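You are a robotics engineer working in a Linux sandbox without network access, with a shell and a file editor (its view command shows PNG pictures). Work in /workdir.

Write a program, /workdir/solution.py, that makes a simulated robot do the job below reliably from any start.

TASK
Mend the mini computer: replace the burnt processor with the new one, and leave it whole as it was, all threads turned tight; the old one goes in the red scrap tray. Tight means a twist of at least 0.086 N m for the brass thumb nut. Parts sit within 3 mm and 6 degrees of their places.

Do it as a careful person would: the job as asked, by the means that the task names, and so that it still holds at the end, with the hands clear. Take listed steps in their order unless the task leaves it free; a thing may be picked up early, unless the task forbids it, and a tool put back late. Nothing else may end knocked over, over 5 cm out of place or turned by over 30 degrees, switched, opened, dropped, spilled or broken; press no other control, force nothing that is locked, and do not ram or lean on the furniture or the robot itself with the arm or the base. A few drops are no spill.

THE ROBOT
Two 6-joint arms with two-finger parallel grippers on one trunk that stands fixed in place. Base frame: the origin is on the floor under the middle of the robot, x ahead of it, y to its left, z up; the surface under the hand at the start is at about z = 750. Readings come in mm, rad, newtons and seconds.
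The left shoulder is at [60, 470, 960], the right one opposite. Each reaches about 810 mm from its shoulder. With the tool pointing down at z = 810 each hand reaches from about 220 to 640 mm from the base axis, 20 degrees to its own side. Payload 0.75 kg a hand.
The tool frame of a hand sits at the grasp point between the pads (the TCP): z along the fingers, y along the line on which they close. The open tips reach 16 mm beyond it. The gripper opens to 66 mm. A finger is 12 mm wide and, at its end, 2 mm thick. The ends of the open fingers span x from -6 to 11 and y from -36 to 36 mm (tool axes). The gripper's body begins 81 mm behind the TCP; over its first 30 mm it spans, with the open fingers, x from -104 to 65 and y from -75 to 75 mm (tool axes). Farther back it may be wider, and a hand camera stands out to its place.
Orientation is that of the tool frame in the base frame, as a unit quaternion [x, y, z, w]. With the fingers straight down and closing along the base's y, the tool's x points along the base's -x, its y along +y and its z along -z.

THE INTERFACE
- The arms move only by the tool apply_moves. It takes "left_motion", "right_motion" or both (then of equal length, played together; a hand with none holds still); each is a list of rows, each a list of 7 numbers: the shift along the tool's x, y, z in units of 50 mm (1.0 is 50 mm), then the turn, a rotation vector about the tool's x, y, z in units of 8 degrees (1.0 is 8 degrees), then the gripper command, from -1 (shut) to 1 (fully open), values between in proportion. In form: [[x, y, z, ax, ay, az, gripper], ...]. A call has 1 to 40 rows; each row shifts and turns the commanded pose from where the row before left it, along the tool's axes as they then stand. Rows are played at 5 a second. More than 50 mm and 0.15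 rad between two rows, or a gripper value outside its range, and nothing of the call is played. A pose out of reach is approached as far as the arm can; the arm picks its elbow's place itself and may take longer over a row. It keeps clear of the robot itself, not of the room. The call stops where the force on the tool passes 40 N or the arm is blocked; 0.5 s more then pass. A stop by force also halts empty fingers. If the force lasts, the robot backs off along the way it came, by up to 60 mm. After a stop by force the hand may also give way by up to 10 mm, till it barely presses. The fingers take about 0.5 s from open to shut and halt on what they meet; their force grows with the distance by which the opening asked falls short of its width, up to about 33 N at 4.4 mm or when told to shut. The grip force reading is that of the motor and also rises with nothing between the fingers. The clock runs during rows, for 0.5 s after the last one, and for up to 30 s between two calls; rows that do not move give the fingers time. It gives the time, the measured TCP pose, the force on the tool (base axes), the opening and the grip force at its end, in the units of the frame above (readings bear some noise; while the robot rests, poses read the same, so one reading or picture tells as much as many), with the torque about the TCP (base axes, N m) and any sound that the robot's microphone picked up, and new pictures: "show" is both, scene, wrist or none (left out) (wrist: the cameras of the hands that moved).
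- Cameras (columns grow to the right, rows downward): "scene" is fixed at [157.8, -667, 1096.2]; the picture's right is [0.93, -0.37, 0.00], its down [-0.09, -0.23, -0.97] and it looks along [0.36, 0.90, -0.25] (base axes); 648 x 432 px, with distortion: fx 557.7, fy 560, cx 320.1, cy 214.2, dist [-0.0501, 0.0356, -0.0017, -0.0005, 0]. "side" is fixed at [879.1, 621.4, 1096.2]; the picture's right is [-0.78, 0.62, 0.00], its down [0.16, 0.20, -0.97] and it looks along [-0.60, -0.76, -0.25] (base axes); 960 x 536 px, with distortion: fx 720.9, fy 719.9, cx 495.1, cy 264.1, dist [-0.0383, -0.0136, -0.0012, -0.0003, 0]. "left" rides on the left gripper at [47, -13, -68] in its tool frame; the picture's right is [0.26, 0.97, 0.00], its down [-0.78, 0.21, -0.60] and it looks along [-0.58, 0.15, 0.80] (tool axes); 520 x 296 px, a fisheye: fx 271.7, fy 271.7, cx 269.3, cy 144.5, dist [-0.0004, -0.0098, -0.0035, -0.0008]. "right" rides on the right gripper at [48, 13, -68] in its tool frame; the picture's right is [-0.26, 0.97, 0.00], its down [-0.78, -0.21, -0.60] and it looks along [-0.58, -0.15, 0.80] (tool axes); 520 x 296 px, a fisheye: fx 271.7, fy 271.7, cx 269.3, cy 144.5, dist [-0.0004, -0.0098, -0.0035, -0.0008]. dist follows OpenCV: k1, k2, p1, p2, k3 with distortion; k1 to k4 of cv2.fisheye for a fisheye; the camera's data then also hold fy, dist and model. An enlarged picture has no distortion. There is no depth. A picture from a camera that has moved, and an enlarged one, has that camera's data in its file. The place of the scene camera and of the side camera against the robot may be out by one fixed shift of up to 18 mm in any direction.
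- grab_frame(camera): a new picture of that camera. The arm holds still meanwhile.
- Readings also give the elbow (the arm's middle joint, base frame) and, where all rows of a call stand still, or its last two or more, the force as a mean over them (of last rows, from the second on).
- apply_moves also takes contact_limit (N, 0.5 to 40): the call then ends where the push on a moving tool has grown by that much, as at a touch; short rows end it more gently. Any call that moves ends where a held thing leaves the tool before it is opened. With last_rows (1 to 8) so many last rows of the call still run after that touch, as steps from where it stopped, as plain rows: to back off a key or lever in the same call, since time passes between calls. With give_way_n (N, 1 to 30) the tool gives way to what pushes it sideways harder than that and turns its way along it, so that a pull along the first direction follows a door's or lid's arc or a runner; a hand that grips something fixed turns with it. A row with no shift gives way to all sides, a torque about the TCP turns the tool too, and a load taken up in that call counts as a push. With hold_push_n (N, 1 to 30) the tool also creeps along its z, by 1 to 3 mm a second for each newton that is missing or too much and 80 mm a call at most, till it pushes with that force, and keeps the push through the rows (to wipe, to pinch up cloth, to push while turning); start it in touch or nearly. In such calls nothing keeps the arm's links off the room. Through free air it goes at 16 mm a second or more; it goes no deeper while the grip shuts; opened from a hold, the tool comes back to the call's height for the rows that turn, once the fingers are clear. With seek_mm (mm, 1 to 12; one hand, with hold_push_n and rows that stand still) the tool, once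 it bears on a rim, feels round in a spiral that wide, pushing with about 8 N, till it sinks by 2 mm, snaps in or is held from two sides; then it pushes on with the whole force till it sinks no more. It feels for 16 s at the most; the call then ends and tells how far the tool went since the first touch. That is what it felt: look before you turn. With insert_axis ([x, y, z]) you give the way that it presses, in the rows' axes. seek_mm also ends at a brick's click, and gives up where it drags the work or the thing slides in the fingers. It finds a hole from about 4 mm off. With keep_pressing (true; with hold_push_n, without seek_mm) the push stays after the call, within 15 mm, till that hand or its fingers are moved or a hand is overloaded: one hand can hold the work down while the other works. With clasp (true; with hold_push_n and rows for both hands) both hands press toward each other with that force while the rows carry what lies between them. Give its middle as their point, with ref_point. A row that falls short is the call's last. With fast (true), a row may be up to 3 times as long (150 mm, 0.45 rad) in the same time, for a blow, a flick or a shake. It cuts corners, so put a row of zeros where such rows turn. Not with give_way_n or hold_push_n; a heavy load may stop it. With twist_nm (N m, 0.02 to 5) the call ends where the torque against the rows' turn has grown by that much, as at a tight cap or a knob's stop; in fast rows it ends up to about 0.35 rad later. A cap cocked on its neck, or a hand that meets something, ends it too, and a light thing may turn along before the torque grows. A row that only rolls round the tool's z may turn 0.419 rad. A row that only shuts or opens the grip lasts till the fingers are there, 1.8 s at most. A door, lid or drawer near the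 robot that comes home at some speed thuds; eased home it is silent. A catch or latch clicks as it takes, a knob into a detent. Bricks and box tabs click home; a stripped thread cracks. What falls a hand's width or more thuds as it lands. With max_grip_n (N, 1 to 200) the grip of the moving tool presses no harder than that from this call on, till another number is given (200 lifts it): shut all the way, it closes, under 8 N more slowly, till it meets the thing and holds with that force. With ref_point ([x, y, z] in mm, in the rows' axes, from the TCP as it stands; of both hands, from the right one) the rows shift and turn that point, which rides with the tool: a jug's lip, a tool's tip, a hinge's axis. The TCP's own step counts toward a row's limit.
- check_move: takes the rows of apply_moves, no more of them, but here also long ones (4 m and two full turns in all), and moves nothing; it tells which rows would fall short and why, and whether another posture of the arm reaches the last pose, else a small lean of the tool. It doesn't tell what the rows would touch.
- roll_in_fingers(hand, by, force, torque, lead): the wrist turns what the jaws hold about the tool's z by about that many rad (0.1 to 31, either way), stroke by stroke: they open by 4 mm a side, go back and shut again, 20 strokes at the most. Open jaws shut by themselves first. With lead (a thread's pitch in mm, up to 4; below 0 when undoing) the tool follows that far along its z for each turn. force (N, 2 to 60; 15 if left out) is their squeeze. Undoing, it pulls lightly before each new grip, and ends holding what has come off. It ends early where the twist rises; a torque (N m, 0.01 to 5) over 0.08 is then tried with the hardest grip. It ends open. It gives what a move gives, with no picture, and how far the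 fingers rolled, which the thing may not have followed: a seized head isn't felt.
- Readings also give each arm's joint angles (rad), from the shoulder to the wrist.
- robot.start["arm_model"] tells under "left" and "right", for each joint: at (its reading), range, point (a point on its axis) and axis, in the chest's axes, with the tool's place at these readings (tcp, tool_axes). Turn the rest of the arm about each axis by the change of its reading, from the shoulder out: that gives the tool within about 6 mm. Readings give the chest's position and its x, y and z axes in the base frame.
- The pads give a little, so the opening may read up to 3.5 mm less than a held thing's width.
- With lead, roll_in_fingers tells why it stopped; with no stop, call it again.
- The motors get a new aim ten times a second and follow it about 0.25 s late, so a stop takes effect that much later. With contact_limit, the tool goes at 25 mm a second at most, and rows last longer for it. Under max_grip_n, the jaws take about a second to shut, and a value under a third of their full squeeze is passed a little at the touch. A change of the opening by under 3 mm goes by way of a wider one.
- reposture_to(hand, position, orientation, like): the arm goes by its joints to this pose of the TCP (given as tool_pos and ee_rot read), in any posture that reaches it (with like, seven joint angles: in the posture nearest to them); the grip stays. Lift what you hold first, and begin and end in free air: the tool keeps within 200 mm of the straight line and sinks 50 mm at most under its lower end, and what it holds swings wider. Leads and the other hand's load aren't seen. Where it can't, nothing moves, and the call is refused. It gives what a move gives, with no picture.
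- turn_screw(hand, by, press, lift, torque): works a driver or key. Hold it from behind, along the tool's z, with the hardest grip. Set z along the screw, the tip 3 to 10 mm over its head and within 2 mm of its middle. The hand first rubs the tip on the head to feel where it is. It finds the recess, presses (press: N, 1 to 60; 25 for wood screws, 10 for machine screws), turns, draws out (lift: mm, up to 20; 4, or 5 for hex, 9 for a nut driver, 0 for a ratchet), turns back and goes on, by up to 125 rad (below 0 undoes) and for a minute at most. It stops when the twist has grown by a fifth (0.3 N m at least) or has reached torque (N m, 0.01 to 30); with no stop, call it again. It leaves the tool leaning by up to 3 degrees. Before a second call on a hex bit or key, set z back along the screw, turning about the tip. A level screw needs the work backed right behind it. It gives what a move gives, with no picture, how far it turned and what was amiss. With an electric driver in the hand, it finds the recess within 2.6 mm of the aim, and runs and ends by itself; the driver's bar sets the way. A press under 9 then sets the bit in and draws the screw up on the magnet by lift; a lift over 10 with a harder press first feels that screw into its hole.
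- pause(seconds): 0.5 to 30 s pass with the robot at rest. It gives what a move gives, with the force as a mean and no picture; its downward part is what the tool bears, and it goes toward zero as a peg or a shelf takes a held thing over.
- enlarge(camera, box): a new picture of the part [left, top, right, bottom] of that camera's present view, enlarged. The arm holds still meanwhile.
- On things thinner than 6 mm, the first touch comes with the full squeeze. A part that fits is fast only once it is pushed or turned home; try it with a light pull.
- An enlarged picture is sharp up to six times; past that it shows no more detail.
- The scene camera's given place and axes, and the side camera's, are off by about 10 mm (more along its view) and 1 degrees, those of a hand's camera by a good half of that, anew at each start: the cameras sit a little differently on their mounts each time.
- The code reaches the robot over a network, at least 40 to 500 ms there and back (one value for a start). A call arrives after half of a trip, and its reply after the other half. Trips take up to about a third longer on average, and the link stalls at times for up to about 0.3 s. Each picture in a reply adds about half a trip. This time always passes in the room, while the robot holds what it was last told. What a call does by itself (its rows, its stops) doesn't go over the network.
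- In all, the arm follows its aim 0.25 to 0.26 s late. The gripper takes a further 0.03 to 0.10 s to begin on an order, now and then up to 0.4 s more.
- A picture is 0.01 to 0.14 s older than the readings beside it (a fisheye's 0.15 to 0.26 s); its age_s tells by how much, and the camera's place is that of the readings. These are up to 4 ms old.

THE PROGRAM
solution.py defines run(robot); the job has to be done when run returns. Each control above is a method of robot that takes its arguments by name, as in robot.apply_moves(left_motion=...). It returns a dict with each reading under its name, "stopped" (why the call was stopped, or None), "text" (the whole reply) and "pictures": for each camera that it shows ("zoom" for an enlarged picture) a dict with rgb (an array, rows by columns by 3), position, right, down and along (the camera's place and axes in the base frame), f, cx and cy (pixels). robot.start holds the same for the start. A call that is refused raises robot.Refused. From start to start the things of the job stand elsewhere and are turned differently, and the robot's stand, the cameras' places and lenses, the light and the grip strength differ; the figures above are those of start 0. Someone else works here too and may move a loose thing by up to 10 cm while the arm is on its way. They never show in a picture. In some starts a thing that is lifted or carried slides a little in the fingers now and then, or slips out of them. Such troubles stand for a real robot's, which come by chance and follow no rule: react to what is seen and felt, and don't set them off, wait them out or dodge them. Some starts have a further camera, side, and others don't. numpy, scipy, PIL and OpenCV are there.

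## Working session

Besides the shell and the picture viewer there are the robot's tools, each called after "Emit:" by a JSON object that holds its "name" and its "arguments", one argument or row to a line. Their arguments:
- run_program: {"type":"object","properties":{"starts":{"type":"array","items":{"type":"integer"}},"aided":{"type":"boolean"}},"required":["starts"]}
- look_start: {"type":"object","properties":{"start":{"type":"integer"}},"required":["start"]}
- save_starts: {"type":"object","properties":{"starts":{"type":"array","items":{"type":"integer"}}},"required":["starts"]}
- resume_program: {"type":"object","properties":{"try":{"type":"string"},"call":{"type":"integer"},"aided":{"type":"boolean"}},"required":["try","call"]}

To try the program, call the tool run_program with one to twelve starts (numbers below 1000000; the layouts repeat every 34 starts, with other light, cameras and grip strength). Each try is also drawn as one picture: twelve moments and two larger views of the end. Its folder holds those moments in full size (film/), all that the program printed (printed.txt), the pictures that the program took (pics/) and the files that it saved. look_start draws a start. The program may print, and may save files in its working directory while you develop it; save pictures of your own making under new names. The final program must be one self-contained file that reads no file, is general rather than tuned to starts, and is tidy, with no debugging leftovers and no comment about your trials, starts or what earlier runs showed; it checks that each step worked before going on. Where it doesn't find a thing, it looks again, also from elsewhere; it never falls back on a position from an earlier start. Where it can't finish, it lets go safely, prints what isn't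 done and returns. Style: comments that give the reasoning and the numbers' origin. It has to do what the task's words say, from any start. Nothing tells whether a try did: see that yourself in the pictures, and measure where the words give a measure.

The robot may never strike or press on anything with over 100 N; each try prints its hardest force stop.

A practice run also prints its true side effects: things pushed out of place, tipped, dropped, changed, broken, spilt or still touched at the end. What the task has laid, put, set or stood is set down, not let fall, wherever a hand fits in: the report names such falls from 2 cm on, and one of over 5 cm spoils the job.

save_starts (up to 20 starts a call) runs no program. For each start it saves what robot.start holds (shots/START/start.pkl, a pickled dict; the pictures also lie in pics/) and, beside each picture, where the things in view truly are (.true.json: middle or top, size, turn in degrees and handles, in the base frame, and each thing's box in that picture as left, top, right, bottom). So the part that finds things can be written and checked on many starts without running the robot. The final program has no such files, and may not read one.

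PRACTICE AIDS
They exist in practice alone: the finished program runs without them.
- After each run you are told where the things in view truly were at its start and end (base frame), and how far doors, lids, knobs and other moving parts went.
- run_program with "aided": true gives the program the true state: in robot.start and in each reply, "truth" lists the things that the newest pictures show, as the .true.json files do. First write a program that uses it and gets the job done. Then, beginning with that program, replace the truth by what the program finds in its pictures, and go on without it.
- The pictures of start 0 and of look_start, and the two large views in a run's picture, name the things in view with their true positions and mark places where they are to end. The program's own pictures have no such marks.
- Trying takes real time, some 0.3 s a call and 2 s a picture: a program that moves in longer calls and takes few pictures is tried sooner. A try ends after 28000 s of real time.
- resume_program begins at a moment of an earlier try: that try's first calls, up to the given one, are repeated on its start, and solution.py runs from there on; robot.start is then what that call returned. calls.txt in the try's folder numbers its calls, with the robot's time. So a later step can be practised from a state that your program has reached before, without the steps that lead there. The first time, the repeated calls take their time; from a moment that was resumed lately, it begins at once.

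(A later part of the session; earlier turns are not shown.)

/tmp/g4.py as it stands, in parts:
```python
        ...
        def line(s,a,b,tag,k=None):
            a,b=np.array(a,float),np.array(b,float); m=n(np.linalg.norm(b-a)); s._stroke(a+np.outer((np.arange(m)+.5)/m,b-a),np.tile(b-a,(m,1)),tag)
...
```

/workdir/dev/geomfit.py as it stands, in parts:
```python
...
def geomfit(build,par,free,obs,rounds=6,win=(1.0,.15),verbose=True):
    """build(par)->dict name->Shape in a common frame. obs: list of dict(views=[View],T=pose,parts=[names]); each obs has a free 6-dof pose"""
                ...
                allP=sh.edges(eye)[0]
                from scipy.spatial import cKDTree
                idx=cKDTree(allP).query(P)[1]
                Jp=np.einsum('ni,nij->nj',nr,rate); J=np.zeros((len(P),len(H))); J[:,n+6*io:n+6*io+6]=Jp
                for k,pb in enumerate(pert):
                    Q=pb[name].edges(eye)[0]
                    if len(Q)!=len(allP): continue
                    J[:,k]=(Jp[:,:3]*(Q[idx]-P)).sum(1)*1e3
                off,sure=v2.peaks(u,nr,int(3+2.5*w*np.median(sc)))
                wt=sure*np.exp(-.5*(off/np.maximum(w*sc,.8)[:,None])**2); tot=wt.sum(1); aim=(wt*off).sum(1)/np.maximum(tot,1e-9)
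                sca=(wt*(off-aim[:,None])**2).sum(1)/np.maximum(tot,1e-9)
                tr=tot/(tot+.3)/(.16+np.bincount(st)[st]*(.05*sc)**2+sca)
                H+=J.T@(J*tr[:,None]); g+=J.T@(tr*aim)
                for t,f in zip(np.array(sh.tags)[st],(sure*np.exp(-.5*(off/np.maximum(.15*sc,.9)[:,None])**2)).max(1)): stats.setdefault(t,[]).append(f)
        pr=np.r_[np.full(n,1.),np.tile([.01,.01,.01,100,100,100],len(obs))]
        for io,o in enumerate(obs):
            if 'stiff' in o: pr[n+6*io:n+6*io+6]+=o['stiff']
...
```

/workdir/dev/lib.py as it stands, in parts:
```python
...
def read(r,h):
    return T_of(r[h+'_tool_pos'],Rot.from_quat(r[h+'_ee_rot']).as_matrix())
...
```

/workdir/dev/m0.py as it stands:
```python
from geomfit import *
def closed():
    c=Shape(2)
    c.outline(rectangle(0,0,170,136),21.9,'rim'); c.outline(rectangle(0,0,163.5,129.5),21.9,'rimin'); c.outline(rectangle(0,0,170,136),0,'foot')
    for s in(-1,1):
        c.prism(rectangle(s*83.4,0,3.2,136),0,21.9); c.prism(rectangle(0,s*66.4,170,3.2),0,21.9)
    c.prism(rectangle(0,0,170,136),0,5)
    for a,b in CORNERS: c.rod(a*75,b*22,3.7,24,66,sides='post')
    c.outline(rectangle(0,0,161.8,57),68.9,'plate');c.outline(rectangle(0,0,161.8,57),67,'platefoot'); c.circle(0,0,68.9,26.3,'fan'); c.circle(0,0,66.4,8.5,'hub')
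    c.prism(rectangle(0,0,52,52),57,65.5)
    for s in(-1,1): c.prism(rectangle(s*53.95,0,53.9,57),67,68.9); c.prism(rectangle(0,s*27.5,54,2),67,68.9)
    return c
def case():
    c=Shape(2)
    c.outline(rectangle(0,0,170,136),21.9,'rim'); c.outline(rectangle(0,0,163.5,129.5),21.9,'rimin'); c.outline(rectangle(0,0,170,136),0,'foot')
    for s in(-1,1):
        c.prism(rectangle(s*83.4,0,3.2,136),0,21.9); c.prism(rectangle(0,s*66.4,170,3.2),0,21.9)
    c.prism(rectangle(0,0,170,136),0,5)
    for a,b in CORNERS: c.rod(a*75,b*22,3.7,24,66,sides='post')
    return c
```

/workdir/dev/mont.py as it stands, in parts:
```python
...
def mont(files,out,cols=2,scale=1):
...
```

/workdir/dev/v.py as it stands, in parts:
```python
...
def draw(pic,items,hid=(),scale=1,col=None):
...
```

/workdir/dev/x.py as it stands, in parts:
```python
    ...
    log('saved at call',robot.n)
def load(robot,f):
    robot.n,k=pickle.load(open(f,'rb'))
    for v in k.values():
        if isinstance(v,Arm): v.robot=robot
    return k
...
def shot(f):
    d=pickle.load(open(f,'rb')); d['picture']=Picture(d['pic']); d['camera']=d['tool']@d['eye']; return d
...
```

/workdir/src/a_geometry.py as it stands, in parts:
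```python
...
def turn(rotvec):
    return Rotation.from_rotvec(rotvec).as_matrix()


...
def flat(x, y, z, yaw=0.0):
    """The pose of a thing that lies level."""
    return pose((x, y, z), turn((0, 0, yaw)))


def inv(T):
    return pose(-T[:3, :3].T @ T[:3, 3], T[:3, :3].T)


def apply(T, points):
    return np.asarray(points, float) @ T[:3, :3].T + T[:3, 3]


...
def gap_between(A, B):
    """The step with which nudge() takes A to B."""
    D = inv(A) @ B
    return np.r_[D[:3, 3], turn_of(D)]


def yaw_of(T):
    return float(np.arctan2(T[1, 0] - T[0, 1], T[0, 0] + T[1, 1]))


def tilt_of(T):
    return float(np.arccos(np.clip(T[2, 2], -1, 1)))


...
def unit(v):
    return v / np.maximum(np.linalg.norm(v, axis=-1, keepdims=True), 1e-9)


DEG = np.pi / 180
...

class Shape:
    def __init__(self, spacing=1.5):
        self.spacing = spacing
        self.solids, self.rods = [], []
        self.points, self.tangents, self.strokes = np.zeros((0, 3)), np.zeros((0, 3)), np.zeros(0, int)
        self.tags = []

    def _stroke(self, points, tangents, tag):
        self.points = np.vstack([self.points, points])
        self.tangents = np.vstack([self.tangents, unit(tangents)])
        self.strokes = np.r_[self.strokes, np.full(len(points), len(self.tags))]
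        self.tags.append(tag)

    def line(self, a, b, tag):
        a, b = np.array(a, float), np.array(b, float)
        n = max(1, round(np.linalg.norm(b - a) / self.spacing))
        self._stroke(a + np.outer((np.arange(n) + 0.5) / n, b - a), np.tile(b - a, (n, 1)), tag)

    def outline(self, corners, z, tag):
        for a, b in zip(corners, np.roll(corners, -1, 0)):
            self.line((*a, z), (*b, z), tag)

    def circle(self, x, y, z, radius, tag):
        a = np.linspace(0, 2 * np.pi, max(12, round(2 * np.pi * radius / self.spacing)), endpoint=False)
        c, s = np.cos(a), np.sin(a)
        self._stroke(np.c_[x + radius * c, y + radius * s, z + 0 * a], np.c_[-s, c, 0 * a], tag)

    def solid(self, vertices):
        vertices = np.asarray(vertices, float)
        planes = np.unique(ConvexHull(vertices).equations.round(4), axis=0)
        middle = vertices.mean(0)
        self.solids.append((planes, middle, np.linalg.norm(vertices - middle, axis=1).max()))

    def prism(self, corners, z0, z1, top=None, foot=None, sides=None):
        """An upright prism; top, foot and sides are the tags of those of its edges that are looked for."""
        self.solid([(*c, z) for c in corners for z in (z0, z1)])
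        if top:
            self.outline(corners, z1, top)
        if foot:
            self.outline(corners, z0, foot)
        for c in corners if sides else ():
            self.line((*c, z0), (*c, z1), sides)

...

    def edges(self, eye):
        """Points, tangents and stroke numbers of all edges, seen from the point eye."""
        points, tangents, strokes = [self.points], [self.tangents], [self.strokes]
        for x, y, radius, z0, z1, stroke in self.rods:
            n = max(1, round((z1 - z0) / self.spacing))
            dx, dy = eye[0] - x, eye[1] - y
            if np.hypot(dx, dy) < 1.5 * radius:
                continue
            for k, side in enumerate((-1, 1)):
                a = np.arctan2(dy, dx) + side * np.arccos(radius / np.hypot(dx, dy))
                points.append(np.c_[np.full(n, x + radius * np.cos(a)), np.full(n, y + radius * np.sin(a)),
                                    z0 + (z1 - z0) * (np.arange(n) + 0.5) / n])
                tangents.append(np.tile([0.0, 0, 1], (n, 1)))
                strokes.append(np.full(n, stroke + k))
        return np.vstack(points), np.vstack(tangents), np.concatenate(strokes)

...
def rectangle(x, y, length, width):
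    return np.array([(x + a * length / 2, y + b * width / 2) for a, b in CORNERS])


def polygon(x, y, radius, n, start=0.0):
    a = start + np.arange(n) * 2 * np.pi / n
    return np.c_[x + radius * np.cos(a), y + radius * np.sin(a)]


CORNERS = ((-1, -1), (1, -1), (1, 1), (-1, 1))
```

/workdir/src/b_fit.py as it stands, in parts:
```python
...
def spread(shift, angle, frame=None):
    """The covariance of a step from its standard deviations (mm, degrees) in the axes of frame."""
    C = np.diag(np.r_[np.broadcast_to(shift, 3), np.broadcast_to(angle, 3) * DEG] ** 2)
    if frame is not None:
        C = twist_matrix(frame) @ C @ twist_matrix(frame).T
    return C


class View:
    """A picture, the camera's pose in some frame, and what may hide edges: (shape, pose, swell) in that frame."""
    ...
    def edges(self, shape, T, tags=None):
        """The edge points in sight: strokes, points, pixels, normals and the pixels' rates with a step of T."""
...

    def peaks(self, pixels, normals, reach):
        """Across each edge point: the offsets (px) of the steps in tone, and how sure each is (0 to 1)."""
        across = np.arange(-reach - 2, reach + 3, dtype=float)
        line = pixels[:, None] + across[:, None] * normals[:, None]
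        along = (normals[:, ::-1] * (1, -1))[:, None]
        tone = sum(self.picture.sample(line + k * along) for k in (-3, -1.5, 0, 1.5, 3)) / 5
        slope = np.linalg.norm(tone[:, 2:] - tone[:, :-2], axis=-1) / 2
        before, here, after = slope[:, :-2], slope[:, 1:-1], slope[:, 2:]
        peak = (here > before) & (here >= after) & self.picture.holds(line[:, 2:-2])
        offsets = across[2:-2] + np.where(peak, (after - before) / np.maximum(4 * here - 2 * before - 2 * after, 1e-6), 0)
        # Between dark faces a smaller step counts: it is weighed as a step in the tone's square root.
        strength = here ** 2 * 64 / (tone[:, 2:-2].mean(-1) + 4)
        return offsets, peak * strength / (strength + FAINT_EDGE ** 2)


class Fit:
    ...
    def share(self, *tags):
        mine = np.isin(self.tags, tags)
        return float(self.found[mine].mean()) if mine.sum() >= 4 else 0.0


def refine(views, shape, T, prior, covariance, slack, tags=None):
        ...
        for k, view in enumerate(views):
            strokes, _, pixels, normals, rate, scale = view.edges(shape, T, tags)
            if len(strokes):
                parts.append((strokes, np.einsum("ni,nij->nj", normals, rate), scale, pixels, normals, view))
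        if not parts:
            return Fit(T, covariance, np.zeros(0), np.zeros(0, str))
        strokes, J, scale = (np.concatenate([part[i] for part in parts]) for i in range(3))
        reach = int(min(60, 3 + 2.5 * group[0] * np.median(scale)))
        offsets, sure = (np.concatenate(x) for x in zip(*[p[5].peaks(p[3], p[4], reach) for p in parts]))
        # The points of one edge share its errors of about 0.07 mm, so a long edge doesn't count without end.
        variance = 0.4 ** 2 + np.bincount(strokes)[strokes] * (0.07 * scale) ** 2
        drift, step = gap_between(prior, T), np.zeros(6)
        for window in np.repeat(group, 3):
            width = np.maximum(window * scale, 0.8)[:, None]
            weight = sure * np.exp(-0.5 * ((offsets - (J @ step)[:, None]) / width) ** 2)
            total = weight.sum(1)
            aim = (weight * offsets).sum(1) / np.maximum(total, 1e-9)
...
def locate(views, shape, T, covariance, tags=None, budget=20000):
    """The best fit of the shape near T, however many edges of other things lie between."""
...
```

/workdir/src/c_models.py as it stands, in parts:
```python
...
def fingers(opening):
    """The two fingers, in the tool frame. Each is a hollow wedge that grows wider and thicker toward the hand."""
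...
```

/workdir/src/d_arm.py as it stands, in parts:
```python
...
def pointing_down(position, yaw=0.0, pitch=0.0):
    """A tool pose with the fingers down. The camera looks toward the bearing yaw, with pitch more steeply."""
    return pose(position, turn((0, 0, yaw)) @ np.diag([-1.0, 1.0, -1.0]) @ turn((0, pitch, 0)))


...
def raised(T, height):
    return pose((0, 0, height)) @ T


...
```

View /tmp/m.png

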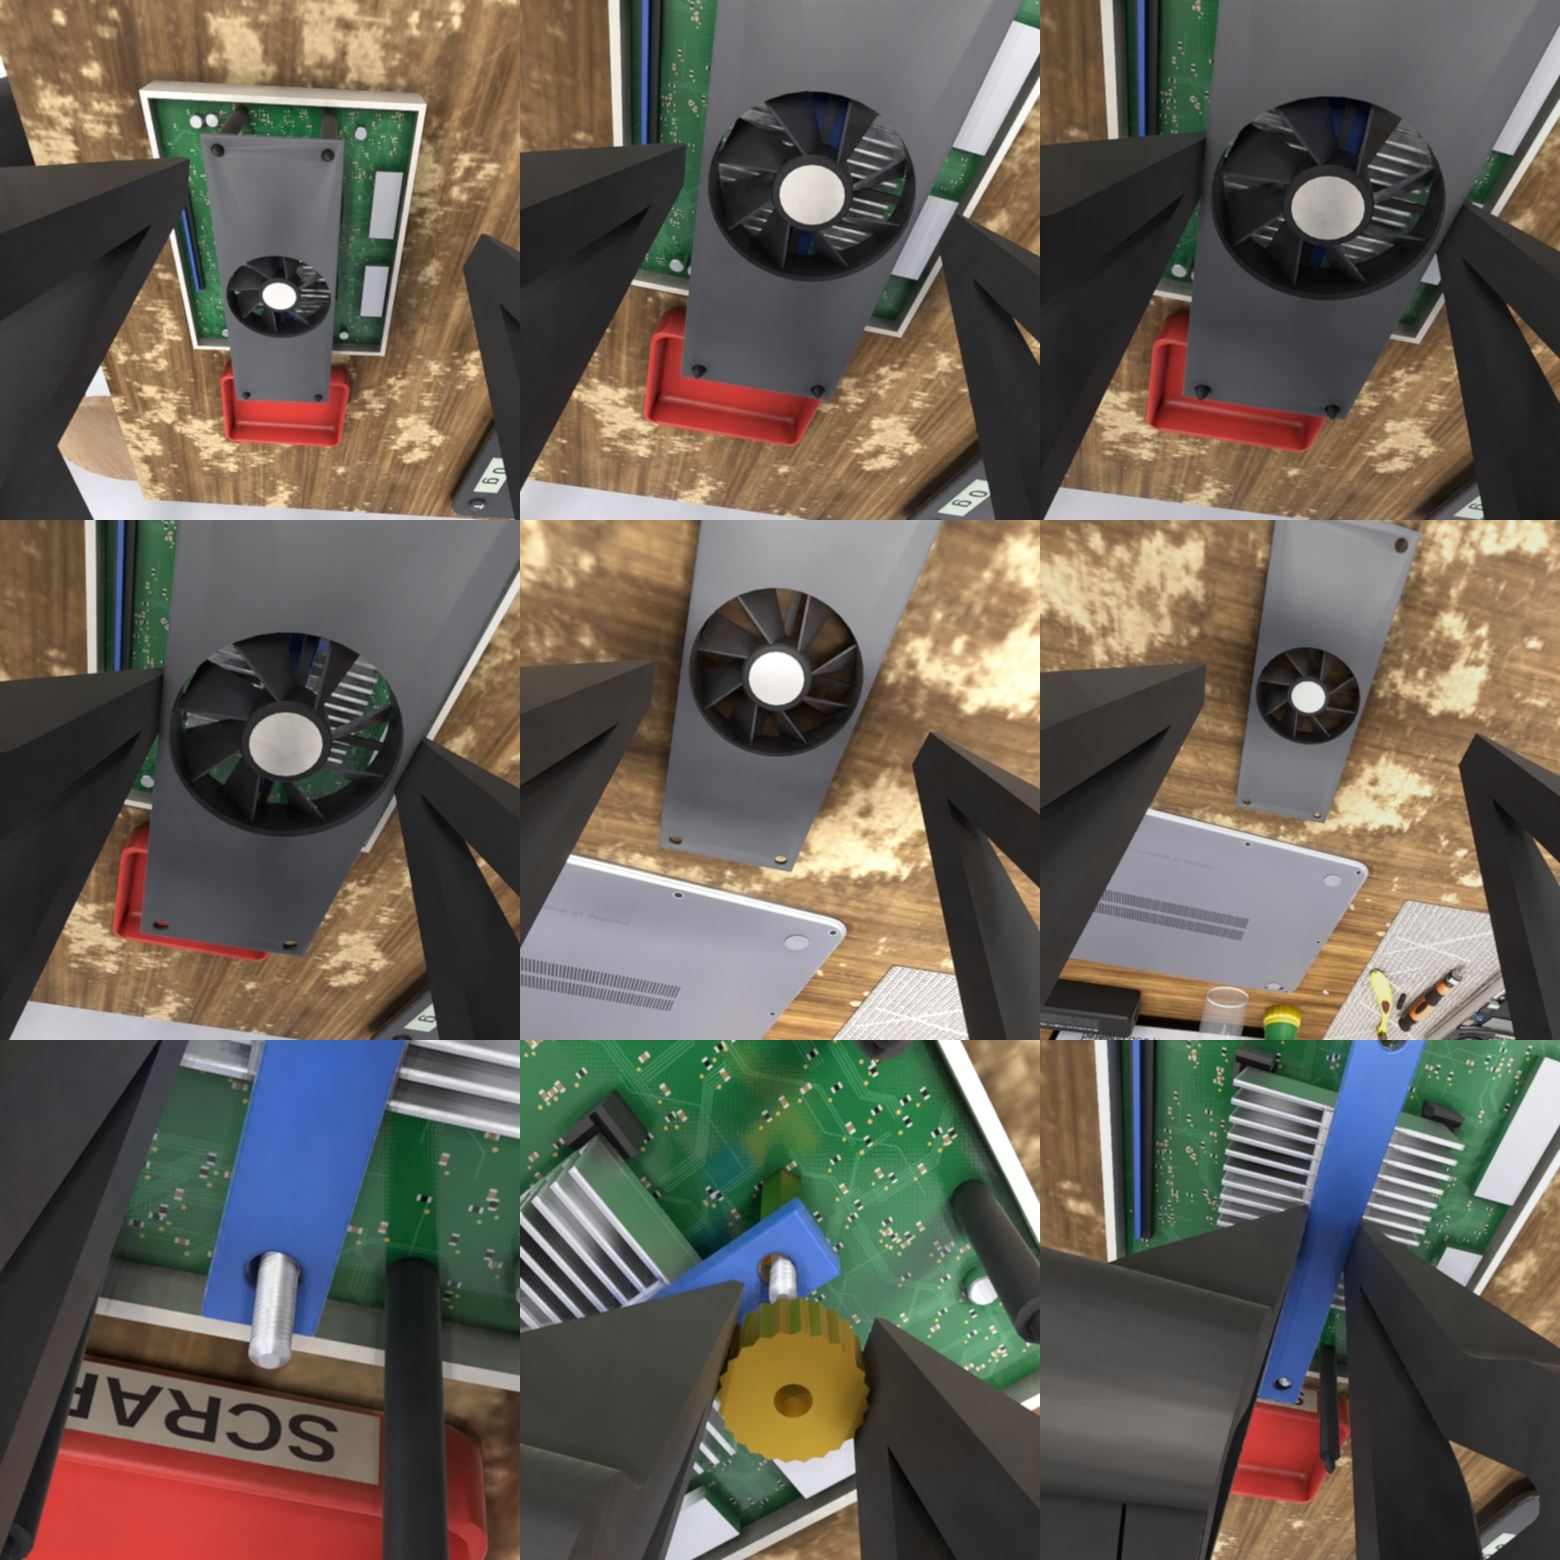

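```bash
cd /workdir; cat >> src/c_models.py <<'E'


# The computer's frame lies on the bench under its middle: x along the case, the blue memory strip toward -y.
CASE = np.array([170.0, 136.0])
RIM, BOARD = 24.0, 16.2
STUD_X, STUD_TOP = 46.0, 65.5
POST, PIN_TOP = (75.0, 22.0), 75.0


def computer():
    """The case and all that is fixed in it."""
    shape = Shape(2.0)
    shape.outline(rectangle(0, 0, *CASE), RIM, "case")
    shape.outline(rectangle(0, 0, *CASE - 6.5), RIM, "case")
    shape.outline(rectangle(0, 0, *CASE), 2.3, "case")
    shape.prism(rectangle(0, 0, *CASE - 1), 3, BOARD - 0.2)
    shape.prism(rectangle(0, -57.9, 68, 1.8), BOARD, 23, top="fittings")
    for side in (-1, 1):
        shape.prism(rectangle(side * 83.45, 0, 3.1, CASE[1]), 3, RIM - 0.05)
        shape.prism(rectangle(0, side * 66.45, CASE[0], 3.1), 3, RIM - 0.05)
        shape.prism(rectangle(side * 30, 55, 40.25, 14.25), BOARD, 22, top="fittings")
        for x, y in ((69, 38), (72, -36), (71, -44)):
            shape.rod(side * x, y, 2.92, BOARD, 21.6, top="fittings")
        shape.rod(side * STUD_X, 0, 3.4, BOARD, 46)
        shape.rod(side * STUD_X, 0, 1.95, 46, STUD_TOP - 0.7, sides="stud")
    for a, b in CORNERS:
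        shape.rod(a * POST[0], b * POST[1], 3.6, BOARD + 2, 68.5, sides="post")
        shape.rod(a * POST[0], b * POST[1], 1.77, 68.5, PIN_TOP - 2)
    shape.spacing = 1.2
    shape.prism(rectangle(0, 0, 43, 43), BOARD, 20.95, foot="socket")
    for quarter in range(4):
        R = turn((0, 0, quarter * np.pi / 2))
        shape.line(R @ (-10, 21.5, 20.95), R @ (10, 21.5, 20.95), "socket")
        for side in (-1, 1):
            shape.line(R @ (side * 11.3, 21.5, 23.2), R @ (side * 18.7, 21.5, 23.2), "socket")
            shape.solid([R @ (side * x, y, z) for x in (11.1, 19) for y, z in ((19.1, 21), (21.5, 21), (19.1, 22), (21.5, 23.2))])
            shape.solid([R @ (side * x, y, z) for x in (22.5, 28) for y, z in ((28.4, 16), (31.4, 16), (28.4, 28), (31.4, 29.7))])
    return shape


# Each loose part has its frame under its middle, with the axes of the computer when it is in its seat.

def bracket():
    shape = Shape(2.0)
    shape.outline(rectangle(0, 0, 161.8, 57), 14, "plate")
    shape.outline(rectangle(0, 0, 161.8, 57), 12, "plate")
    shape.circle(0, 0, 14, 26.3, "fan")
    shape.circle(0, 0, 11.5, 8.5, "fan")
    shape.prism(rectangle(0, 0, 54, 54), 0, 10.5)
    for side in (-1, 1):
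        shape.prism(rectangle(side * 53.95, 0, 53.9, 57), 12, 13.95)
        shape.prism(rectangle(0, side * 27.5, 54, 2), 12, 13.95)
    return shape


def nut():
    shape = Shape(0.8)
    shape.rod(0, 0, 8.75, 2.8, 11.6, top="top", foot="knurl", sides="knurl")
    shape.circle(0, 0, 11.6, 2.1, "hole")
    shape.rod(0, 0, 4.5, 0, 2.8)
    return shape


def bar():
    shape = Shape(1.5)
    shape.prism(rectangle(0, 0, 107.7, 11.9), 0, 5.6, top="bar", foot="bar")
    shape.spacing = 0.8
    for side in (-1, 1):
        shape.circle(side * STUD_X, 0, 5.9, 3.0, "hole")
    return shape


def sink():
    shape = Shape(2.5)
    shape.prism(rectangle(0, 0, 56.1, 56.1), 0, 21.8, foot="block")
    for fin in np.arange(-7, 8) * 3.91:
        for side in (-1, 1):
            shape.line((fin - 0.5, side * 28.05, 21.85), (fin + 0.5, side * 28.05, 21.85), "block")
            for face in (fin - 0.73, fin + 0.73):
                shape.line((face, side * 8, 21.85), (face, side * 27, 21.85), "block" if abs(face) > 28 else "fins")
    for side in (-1, 1):
        shape.line((-27, side * 7, 21.85), (27, side * 7, 21.85), "block")
    return shape


MARK = np.array([(-18.4, -18.4), (-8.55, -18.4), (-18.4, -8.55)])       # the processor's yellow corner


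def chip():
    shape = Shape(1.0)
    shape.prism(rectangle(0, 0, 37.25, 37.25), 0, 1.2, top="substrate")
    shape.prism(rectangle(0, 0, 29.6, 29.6), 1, 3.95)
    for quarter in range(4):
        R = turn((0, 0, quarter * np.pi / 2))
        shape.line(R @ (-12.5, 15.05, 4), R @ (12.5, 15.05, 4), "lid")
    shape.prism(MARK, 1.2, 4.4, top="mark")
    return shape
E
cat > /tmp/g5.py <<'E'
import sys; sys.path.insert(0,'/workdir/dev')
from x import *
from geomfit import geomfit
def S(n): return shot('/workdir/runs/%s.pkl'%n)
def view(d): return View(d['picture'],d['camera'],[(fingers(d['gap']),d['tool'],1.)])
def build(p):
    b=Shape(1.37)
    b.outline(rectangle(0,0,p['l'],p['w']),14,'plate'); b.outline(rectangle(0,0,p['l'],p['w']),p['z0'],'platefoot'); b.circle(0,0,p['fz'],p['fr'],'fan'); b.circle(0,0,p['hz'],p['hr'],'hub')
    for s in(-1,1):
        b.prism(rectangle(s*53.95,0,53.7,56.6),12.3,13.9); b.prism(rectangle(0,s*27.5,54,1.6),12.3,13.9)
    b.spacing=.8
    for a,c in CORNERS: b.circle(a*p['ox'],c*p['oy'],14,p['or'],'hole')
    return dict(b=b)
par=dict(l=161.8,w=57,z0=12,fz=14,fr=26.3,hz=11.5,hr=8.5,ox=75,oy=22); par['or']=2.6
obs=[]
for n,T in [('010_start13/048_parked',flat(400,530,750)),('010_start13/050_parked',flat(400,530,750)),('010_start13/041_park',None),('009_start13/037_held',None),('009_start13/039_held',None)]:
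    d=S(n)
    if T is None: T=d['tool']@inv(pointing_down([0,0,22]))
    f=locate([view(d)],bracket(),T,spread(3,1.5)); print(n,f.score,f.count,gap_between(T,f.T))
    obs.append(dict(views=[view(d)],T=f.T,parts=['b']))
import io
from m0 import case
for k in (6,8,10,12,14,16,18,20,22,24,26):
    d=S('009_start13/%03d_z'%k); C=flat(381,98,750,-87*DEG)
    v=view(d); f=locate([View(v.picture,v.camera,v.hiders+[(bracket(),raised(C,57),1)])],computer(),C,spread(12,4),['case','fittings']); g=locate([v],bracket(),raised(f.T,57),spread(1,.5))
    print(k,'%.2f %.2f'%(f.score,g.score),gap_between(f.T,g.T))
    if g.score>.6: obs.append(dict(views=[v],T=g.T,parts=['b']))
geomfit(build,par,[k for k in par if k!='l'],obs,6,(.6,.12))
# rest
def rounded(s,hx,hy,r,z,tag):
    for sg in(-1,1):
        s.line((-hx+r,sg*hy,z),(hx-r,sg*hy,z),tag); s.line((sg*hx,-hy+r,z),(sg*hx,hy-r,z),tag)
def build2(p):
    r=Shape(1.37); r.prism(rectangle(0,0,57,57),-12,p['z']-.1); rounded(r,p['h'],p['h'],7,p['z'],'top'); rounded(r,p['h'],p['h'],7,p['z0'],'foot')
    return dict(r=r,c=chip())
par=dict(h=30,z=0,z0=-12); obs=[]
for k in(256,258,260):
    d=S('015_start13/%d_new'%k); T=flat(407,273,762,-118*DEG); f=locate([view(d)],chip(),T,spread([4,4,2],[1,1,4])); print(f.score,f.T[:3,3],yaw_of(f.T)/DEG,tilt_of(f.T)/DEG,[f.share(t) for t in('substrate','lid','mark')])
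    obs.append(dict(views=[view(d)],T=f.T,parts=['r','c']))
geomfit(build2,par,list(par),obs,6,(1,.12))
ims=[draw(o['views'][0].picture,[(s,inv(o['views'][0].camera)@o['T']) for s in build2(par).values()]) for o in obs]
for n in('014_start13/198_stud','014_start13/127_nutheld','014_start13/205_barheld'):
    d=S(n); C=pickle.load(open('/workdir/runs/014_start13/state_%d.pkl'%(129 if 'nut' in n else 199),'rb'))[1]['C']; C=raised(C,-2.1)
    v=view(d); f=locate([View(v.picture,v.camera,v.hiders+[(sink(),raised(C,25),.5),(bar(),raised(C,47),1)])],computer(),C,spread(1.5,.5)); print(f.score,[f.share(t) for t in('case','fittings','stud','post')])
    it=[(computer(),f.T),(sink(),raised(f.T,25))]
    if 'barh' not in n: it.append((bar(),raised(f.T,47)))
    if 'held' in n:
        sh,z=(nut(),16.5) if 'nut' in n else (bar(),19)
        T=d['tool']@inv(pointing_down([0,0,z])); g=locate([v],sh,T,spread([2,1,3],2)); print(g.score,gap_between(T,g.T)); it.append((sh,g.T))
    ims.append(draw(v.picture,[(s,inv(v.camera)@T) for s,T in it],[(a,inv(v.camera)@b) for a,b,_ in v.hiders]))
mont(ims,'/tmp/m.png',3)
E
sed -i 's/^def load(robot,f):/import __main__; __main__.Arm=Arm\ndef load(robot,f):/' dev/x.py; python /tmp/g5.py
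```

```text
010_start13/048_parked 0.9287966215040285 262 [ 3.26 -1.31 -1.44 -0.    0.   -0.01]
010_start13/050_parked 0.9326925657795719 305 [ 3.29 -1.78 -0.42  0.   -0.   -0.01]
010_start13/041_park 0.8195222069989402 245 [ 1.11  0.13  0.67  0.    0.   -0.  ]
009_start13/037_held 0.7895660470269148 243 [ 1.22  0.01  0.71 -0.    0.   -0.  ]
009_start13/039_held 0.8148409174000234 243 [ 1.17  0.02  0.77 -0.    0.    0.  ]
6 0.87 0.81 [ 0.17  0.07 57.22 -0.    0.   -0.  ]
8 0.80 0.71 [-0.07  2.79 54.57 -0.02 -0.02 -0.01]
10 0.96 0.88 [-0.07 -0.01 56.96 -0.    0.    0.  ]
12 0.94 0.68 [-0.31 -0.17 57.38 -0.01  0.    0.  ]
14 0.98 0.89 [ 0.19 -0.   56.79  0.    0.    0.  ]
16 0.65 0.29 [ 1.39 -3.5  56.49  0.    0.    0.  ]
18 0.79 0.76 [ 2.32 -3.16 58.91  0.02  0.04  0.02]
20 0.79 0.81 [ 2.26 -3.2  59.21  0.02  0.04  0.02]
22 0.79 0.81 [ 2.28 -3.19 59.17  0.02  0.04  0.02]
24 0.77 0.78 [ 2.24 -3.14 59.14  0.02  0.04  0.02]
26 0.80 0.81 [ 1.02 -2.88 59.66  0.01  0.03  0.01]
w=56.95(0.04) z0=13.90(0.02) fz=14.42(0.06) fr=26.24(0.03) hz=11.62(0.06) hr=8.51(0.02) ox=75.05(0.03) oy=21.97(0.02) or=2.44(0.02)
plate:0.85/3590 platefoot:0.86/3590 fan:0.86/1800 hub:0.98/585 hole:0.73/703
0.9166314106491996 [407.31 271.06 760.64] -118.34025858236355 0.1439707025676548 [0.9404148057581395, 0.9683136207983117, 0.6704329249210933]
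0.81489524987066 [407.02 270.29 761.51] -118.67790055002222 0.2543437367756323 [0.7701454783341063, 0.877137461617913, 0.8184388231750758]
0.764268726190811 [406.97 273.88 760.79] -118.66266854000573 1.0452779330758613 [0.7173830984317567, 0.8405613570892961, 0.748456816787532]
h=30.85(0.04) z=-1.49(0.08) z0=-8.82(0.13)
top:0.29/396 foot:0.50/220 substrate:0.63/425 lid:0.77/294 mark:0.69/102
0.8342439287641253 [0.9167693685696383, 0.0, 0.9351028779108908, 0.7779777037953608]
0.7563224353031663 [0.9087720233156138, 0.7646882422703959, 0.8653240981877055, 0.5757043667183184]
0.6945996321094902 [ 0.84  0.07 -2.04  0.01  0.01 -0.  ]
0.8412924699691384 [0.9687941672604136, 0.9883159638147461, 0.18814367282463046, 0.6982087392599631]
0.7856055225344903 [1.57 0.08 2.64 0.05 0.01 0.  ]
```

View /tmp/m.png

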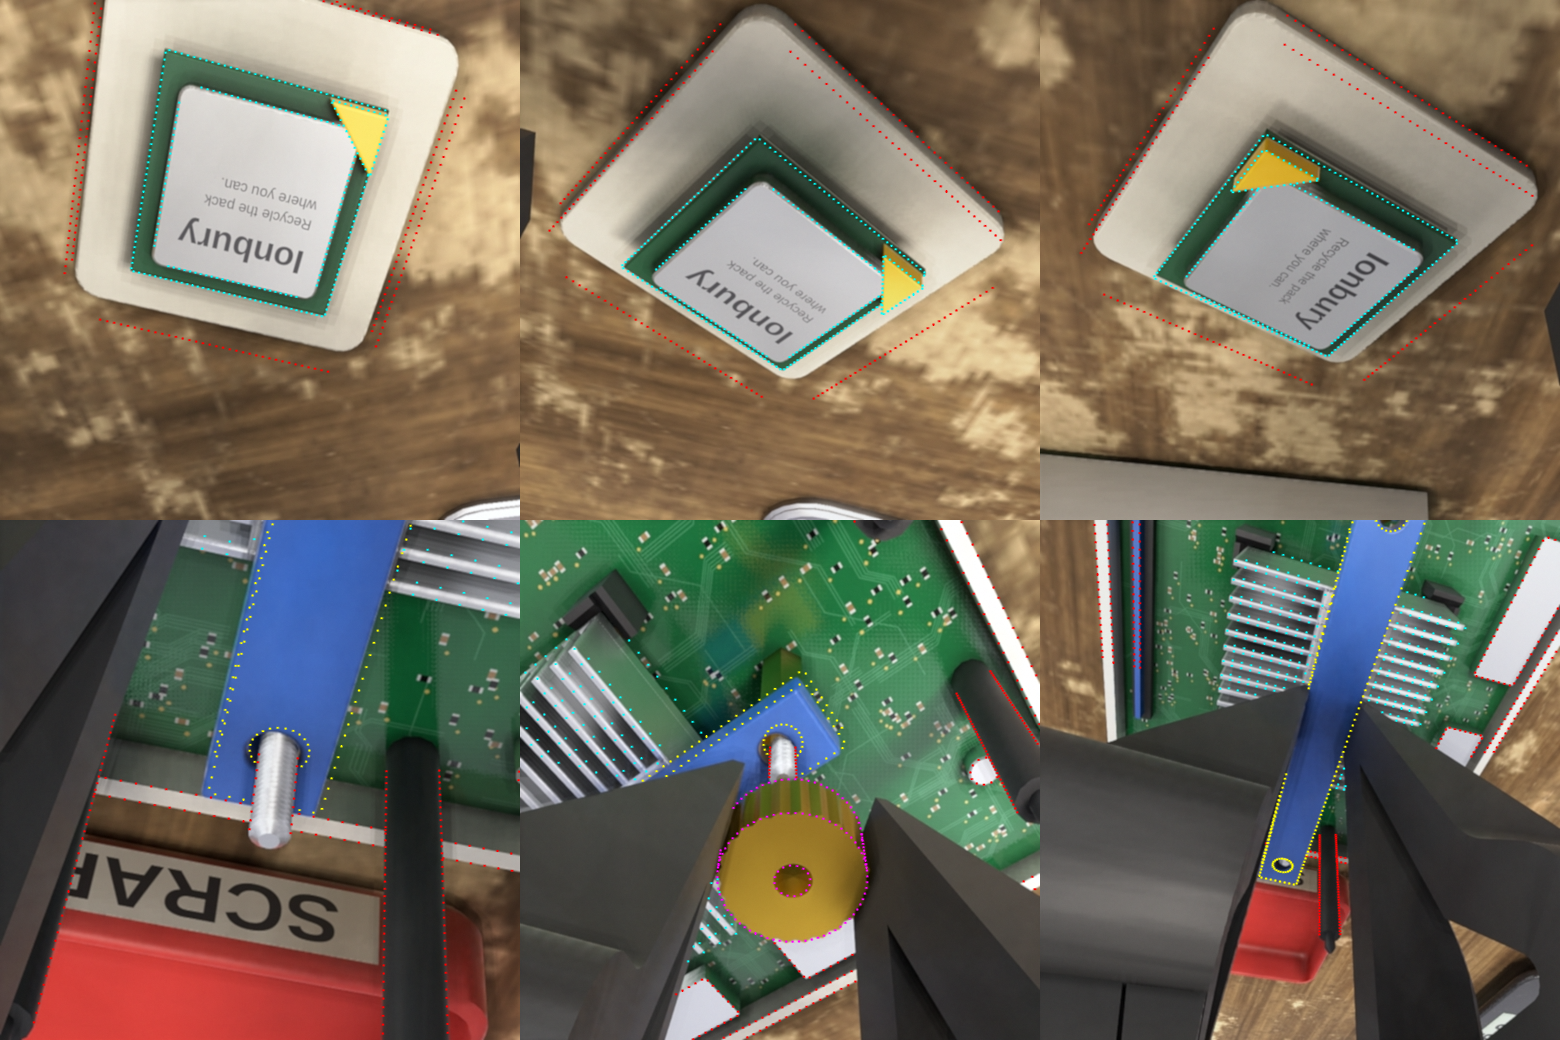

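```bash
cd /workdir; python - <<'E'
import re
s=open('src/a_geometry.py').read()
old=s[s.index('class Shape:'):s.index('    def solid(self')]
new='''class Shape:
    """Edges come in strokes. A stroke has a tag, and a sense: 1 if it is lighter on its left (the inside of an
    outline, seen from above), -1 if darker, 0 if that depends on the light. Spots are points of known colour."""

    def __init__(self, spacing=1.5):
        self.spacing = spacing
        self.solids, self.rods, self.spots = [], [], []
        self.points, self.tangents, self.strokes = np.zeros((0, 3)), np.zeros((0, 3)), np.zeros(0, int)
        self.tags, self.senses = [], []

    def _stroke(self, points, tangents, tag, sense):
        self.points = np.vstack([self.points, points])
        self.tangents = np.vstack([self.tangents, unit(tangents)])
        self.strokes = np.r_[self.strokes, np.full(len(points), len(self.tags))]
        self.tags.append(tag)
        self.senses.append(sense)

    def line(self, a, b, tag, sense=0):
        a, b = np.array(a, float), np.array(b, float)
        n = max(1, round(np.linalg.norm(b - a) / self.spacing))
        self._stroke(a + np.outer((np.arange(n) + 0.5) / n, b - a), np.tile(b - a, (n, 1)), tag, sense)

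    def outline(self, corners, z, tag, sense=0):
        for a, b in zip(corners, np.roll(corners, -1, 0)):
            self.line((*a, z), (*b, z), tag, sense)

    def circle(self, x, y, z, radius, tag, sense=0):
        a = np.linspace(0, 2 * np.pi, max(12, round(2 * np.pi * radius / self.spacing)), endpoint=False)
        c, s = np.cos(a), np.sin(a)
        self._stroke(np.c_[x + radius * c, y + radius * s, z + 0 * a], np.c_[-s, c, 0 * a], tag, sense)

    def paint(self, places, z, tint):
        self.spots.append((tint, np.c_[np.reshape(places, (-1, 2)), np.full(np.size(places) // 2, z)]))

'''
s=s.replace(old,new)
old=s[s.index('    def prism(self'):s.index('    def edges(self, eye)')]
new='''    def prism(self, corners, z0, z1, top=None, foot=None, sense=0):
        """An upright prism; top and foot are the tags of those of its edges that are looked for."""
        self.solid([(*c, z) for c in corners for z in (z0, z1)])
        if top:
            self.outline(corners, z1, top, sense)
        if foot:
            self.outline(corners, z0, foot)

    def rod(self, x, y, radius, z0, z1, top=None, foot=None, sides=None, sense=0):
        """An upright cylinder. Where its sides' outline lies depends on the view."""
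        self.prism(polygon(x, y, radius, 12), z0, z1)
        if top:
            self.circle(x, y, z1, radius, top, sense)
        if foot:
            self.circle(x, y, z0, radius, foot)
        if sides:
            self.rods.append((x, y, radius, z0, z1, len(self.tags)))
            self.tags += [sides, sides]
            self.senses += [0, 0]

    def add(self, other, T, tags):
        """Takes in another shape that stands at T, with those of its edges that bear one of the tags."""
        for planes, middle, radius in other.solids:
            normals = planes[:, :3] @ T[:3, :3].T
            self.solids.append((np.c_[normals, planes[:, 3] - normals @ T[:3, 3]], apply(T, middle), radius))
        for stroke, (tag, sense) in enumerate(zip(other.tags, other.senses)):
            mine = other.strokes == stroke
            if tag in tags and mine.any():
                self._stroke(apply(T, other.points[mine]), other.tangents[mine] @ T[:3, :3].T, tag, sense)
        self.spots += [(tint, apply(T, points)) for tint, points in other.spots]

'''
s=s.replace(old,new)
open('src/a_geometry.py','w').write(s)

s=open('src/b_fit.py').read()
s=s.replace('''    def peaks(self, pixels, normals, reach):''','''    def peaks(self, pixels, normals, senses, reach):''')
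s=s.replace('''        slope = np.linalg.norm(tone[:, 2:] - tone[:, :-2], axis=-1) / 2
''','''        change = (tone[:, 2:] - tone[:, :-2]) / 2
        slope = np.linalg.norm(change, axis=-1) * (change.sum(-1) * senses[:, None] <= 0)
''')
s=s.replace('''        offsets, sure = (np.concatenate(x) for x in zip(*[p[5].peaks(p[3], p[4], reach) for p in parts]))''','''        steps = [view.peaks(pixels, normals, np.array(shape.senses)[own], reach) for own, _, _, pixels, normals, view in parts]
        offsets, sure = (np.concatenate(x) for x in zip(*steps))''')
open('src/b_fit.py','w').write(s)

s=open('dev/geomfit.py').read()
s=s.replace("v2.peaks(u,nr,int","v2.peaks(u,nr,np.array(sh.senses)[st],int")
open('dev/geomfit.py','w').write(s)

s=open('src/c_models.py').read()
s=s.replace('''rectangle(0, 0, *CASE), RIM, "case")''','''rectangle(0, 0, *CASE), RIM, "case", 1)''')
s=s.replace('''rectangle(0, 0, *CASE - 6.5), RIM, "case")''','''rectangle(0, 0, *CASE - 6.5), RIM, "case", -1)''')
s=s.replace('''BOARD, 22, top="fittings")''','''BOARD, 22, top="fittings", sense=1)''').replace('''BOARD, 21.6, top="fittings")''','''BOARD, 21.6, top="fittings", sense=1)''').replace('''BOARD, 23, top="fittings")''','''BOARD, 23, top="fittings", sense=1)''')
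old=s[s.index('def bracket'):s.index('def nut')]
new='''def bracket():
    shape = Shape(2.0)
    shape.outline(rectangle(0, 0, 161.8, 56.95), 14, "plate")
    shape.circle(0, 0, 14.3, 26.25, "fan", -1)
    shape.circle(0, 0, 11.6, 8.5, "fan", 1)
    shape.prism(rectangle(0, 0, 54, 54), 0, 10.5)
    for side in (-1, 1):
        shape.prism(rectangle(side * 53.95, 0, 53.9, 56.9), 12, 13.95)
        shape.prism(rectangle(0, side * 27.5, 54, 1.9), 12, 13.95)
    shape.spacing = 0.8
    for a, b in CORNERS:
        shape.circle(a * POST[0], b * POST[1], 14, 2.45, "hole")
    return shape


'''
s=s.replace(old,new)
s=s.replace('''            for face in (fin - 0.73, fin + 0.73):
                shape.line((face, side * 8, 21.85), (face, side * 27, 21.85), "block" if abs(face) > 28 else "fins")
''','''            for sense in (-1, 1):
                face = fin + 0.73 * sense
                tag, sense = ("block", 0) if abs(face) > 28 else ("fins", sense * side)
                shape.line((face, side * 8, 21.85), (face, side * 27, 21.85), tag, sense)
''')
open('src/c_models.py','w').write(s)
E
cat > /tmp/g6.py <<'E'
import sys; sys.path.insert(0,'/workdir/dev')
from x import *
from geomfit import geomfit
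def S(n): return shot('/workdir/runs/%s.pkl'%n)
def view(d): return View(d['picture'],d['camera'],[(fingers(d['gap']),d['tool'],1.)])
A=computer(); A.add(bracket(),flat(0,0,57),['plate','fan'])
for k in (6,8,10,12,14,16,18,20,22,24,26):
    d=S('009_start13/%03d_z'%k); C=flat(381,98,750,-87*DEG); t=time.time()
    v=view(d); f=locate([View(v.picture,v.camera,v.hiders+[(bracket(),raised(C,57),1)])],computer(),C,spread(12,4),['case','fittings']); g=locate([v],A,C,spread(12,4))
    print(k,'%.2f %.2f'%(f.score,g.score),gap_between(f.T,g.T),g.T[:3,3],'%.1f'%(time.time()-t),['%.2f'%g.share(t) for t in('case','fittings','post','socket','stud','plate','fan')])
def rounded(s,hx,hy,r,z,tag):
    for sg in(-1,1):
        s.line((-hx+r,sg*hy,z),(hx-r,sg*hy,z),tag); s.line((sg*hx,-hy+r,z),(sg*hx,hy-r,z),tag)
def build2(p):
    r=Shape(1.37); r.prism(rectangle(0,0,59,59),-12,p['z']-.1); rounded(r,p['h'],p['h'],7,p['z'],'top'); rounded(r,p['h'],p['h'],7,p['z0'],'foot')
    return dict(r=r,c=chip())
par=dict(h=30,z=-8,z0=-12); obs=[]
for k in(256,258,260):
    d=S('015_start13/%d_new'%k); T=flat(407,273,762,-118*DEG); f=locate([view(d)],chip(),T,spread([4,4,2],[1,1,4]))
    obs.append(dict(views=[view(d)],T=f.T,parts=['r','c']))
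geomfit(build2,par,list(par),obs,6,(1,.12))
ims=[draw(o['views'][0].picture,[(s,inv(o['views'][0].camera)@o['T']) for s in build2(par).values()]) for o in obs]
for k in (241,):
    d=S('015_start13/241_sinkparked'); f=locate([view(d)],sink(),flat(350,435,750),spread([4,4,2],[1,1,4])); print(f.score,f.share('fins'),f.share('block'),f.T[:3,3]); ims.append(draw(d['picture'],[(sink(),inv(d['camera'])@f.T)]))
from PIL import Image
ims+=['/workdir/shots/13/pics/000_left.png','/workdir/shots/13/pics/000_right.png']
mont(ims,'/tmp/m.png',3)
E
python /tmp/g6.py
```

```text
6 0.87 0.87 [-0.11 -0.13  0.28 -0.    0.    0.  ] [378.22 118.11 748.37] 1.4 ['0.95', '0.95', '0.72', '0.51', '0.00', '0.79', '0.96']
8 0.92 0.80 [ 0.04 -0.06 -0.09 -0.   -0.   -0.  ] [378.97  97.88 748.06] 1.9 ['0.93', '0.89', '0.62', '0.25', '0.00', '0.64', '0.95']
10 0.96 0.90 [ 0.07  0.   -0.15  0.   -0.    0.  ] [378.41  97.75 747.73] 1.4 ['0.96', '0.95', '0.58', '0.00', '0.00', '0.89', '0.93']
12 0.94 0.82 [ 0.1   0.23 -0.12  0.   -0.    0.  ] [379.22  97.16 747.47] 1.5 ['0.94', '0.92', '0.92', '0.41', '0.02', '0.62', '0.92']
14 0.98 0.95 [ 0.03 -0.   -0.04  0.    0.    0.  ] [379.4   96.3  747.77] 2.2 ['0.98', '0.98', '0.00', '0.00', '0.00', '0.89', '0.92']
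16 0.98 0.95 [ 0.01  0.01 -0.03  0.    0.    0.  ] [378.67  96.05 747.27] 2.0 ['0.98', '0.98', '0.00', '0.00', '0.00', '0.87', '0.93']
18 0.99 0.92 [ 0.01  0.01 -0.04  0.    0.    0.  ] [379.    96.3  747.83] 1.6 ['0.99', '0.98', '0.00', '0.00', '0.00', '0.76', '0.92']
20 0.98 0.95 [ 0.    0.01 -0.03  0.    0.    0.  ] [379.13  96.05 747.68] 1.8 ['0.99', '0.98', '0.00', '0.00', '0.00', '0.87', '0.92']
22 0.98 0.95 [ 0.    0.01 -0.03  0.    0.    0.  ] [379.41  95.96 748.07] 1.8 ['0.99', '0.98', '0.00', '0.00', '0.00', '0.87', '0.92']
24 0.98 0.92 [ 0.06  0.   -0.05 -0.    0.    0.  ] [378.52  96.33 747.25] 1.8 ['0.98', '0.98', '0.00', '0.00', '0.00', '0.85', '0.89']
26 0.99 0.93 [ 0.06  0.01 -0.06 -0.    0.    0.  ] [379.3   96.23 747.61] 2.9 ['0.98', '0.98', '0.00', '0.00', '0.00', '0.86', '0.90']
h=29.75(0.03) z=-8.54(0.07) z0=-11.73(0.14)
top:0.94/374 foot:0.52/143 substrate:0.80/426 lid:0.90/294 mark:0.72/102
0.8760374024644481 0.9112116173676955 0.7529276503030815 [349.69 434.38 748.74]
```

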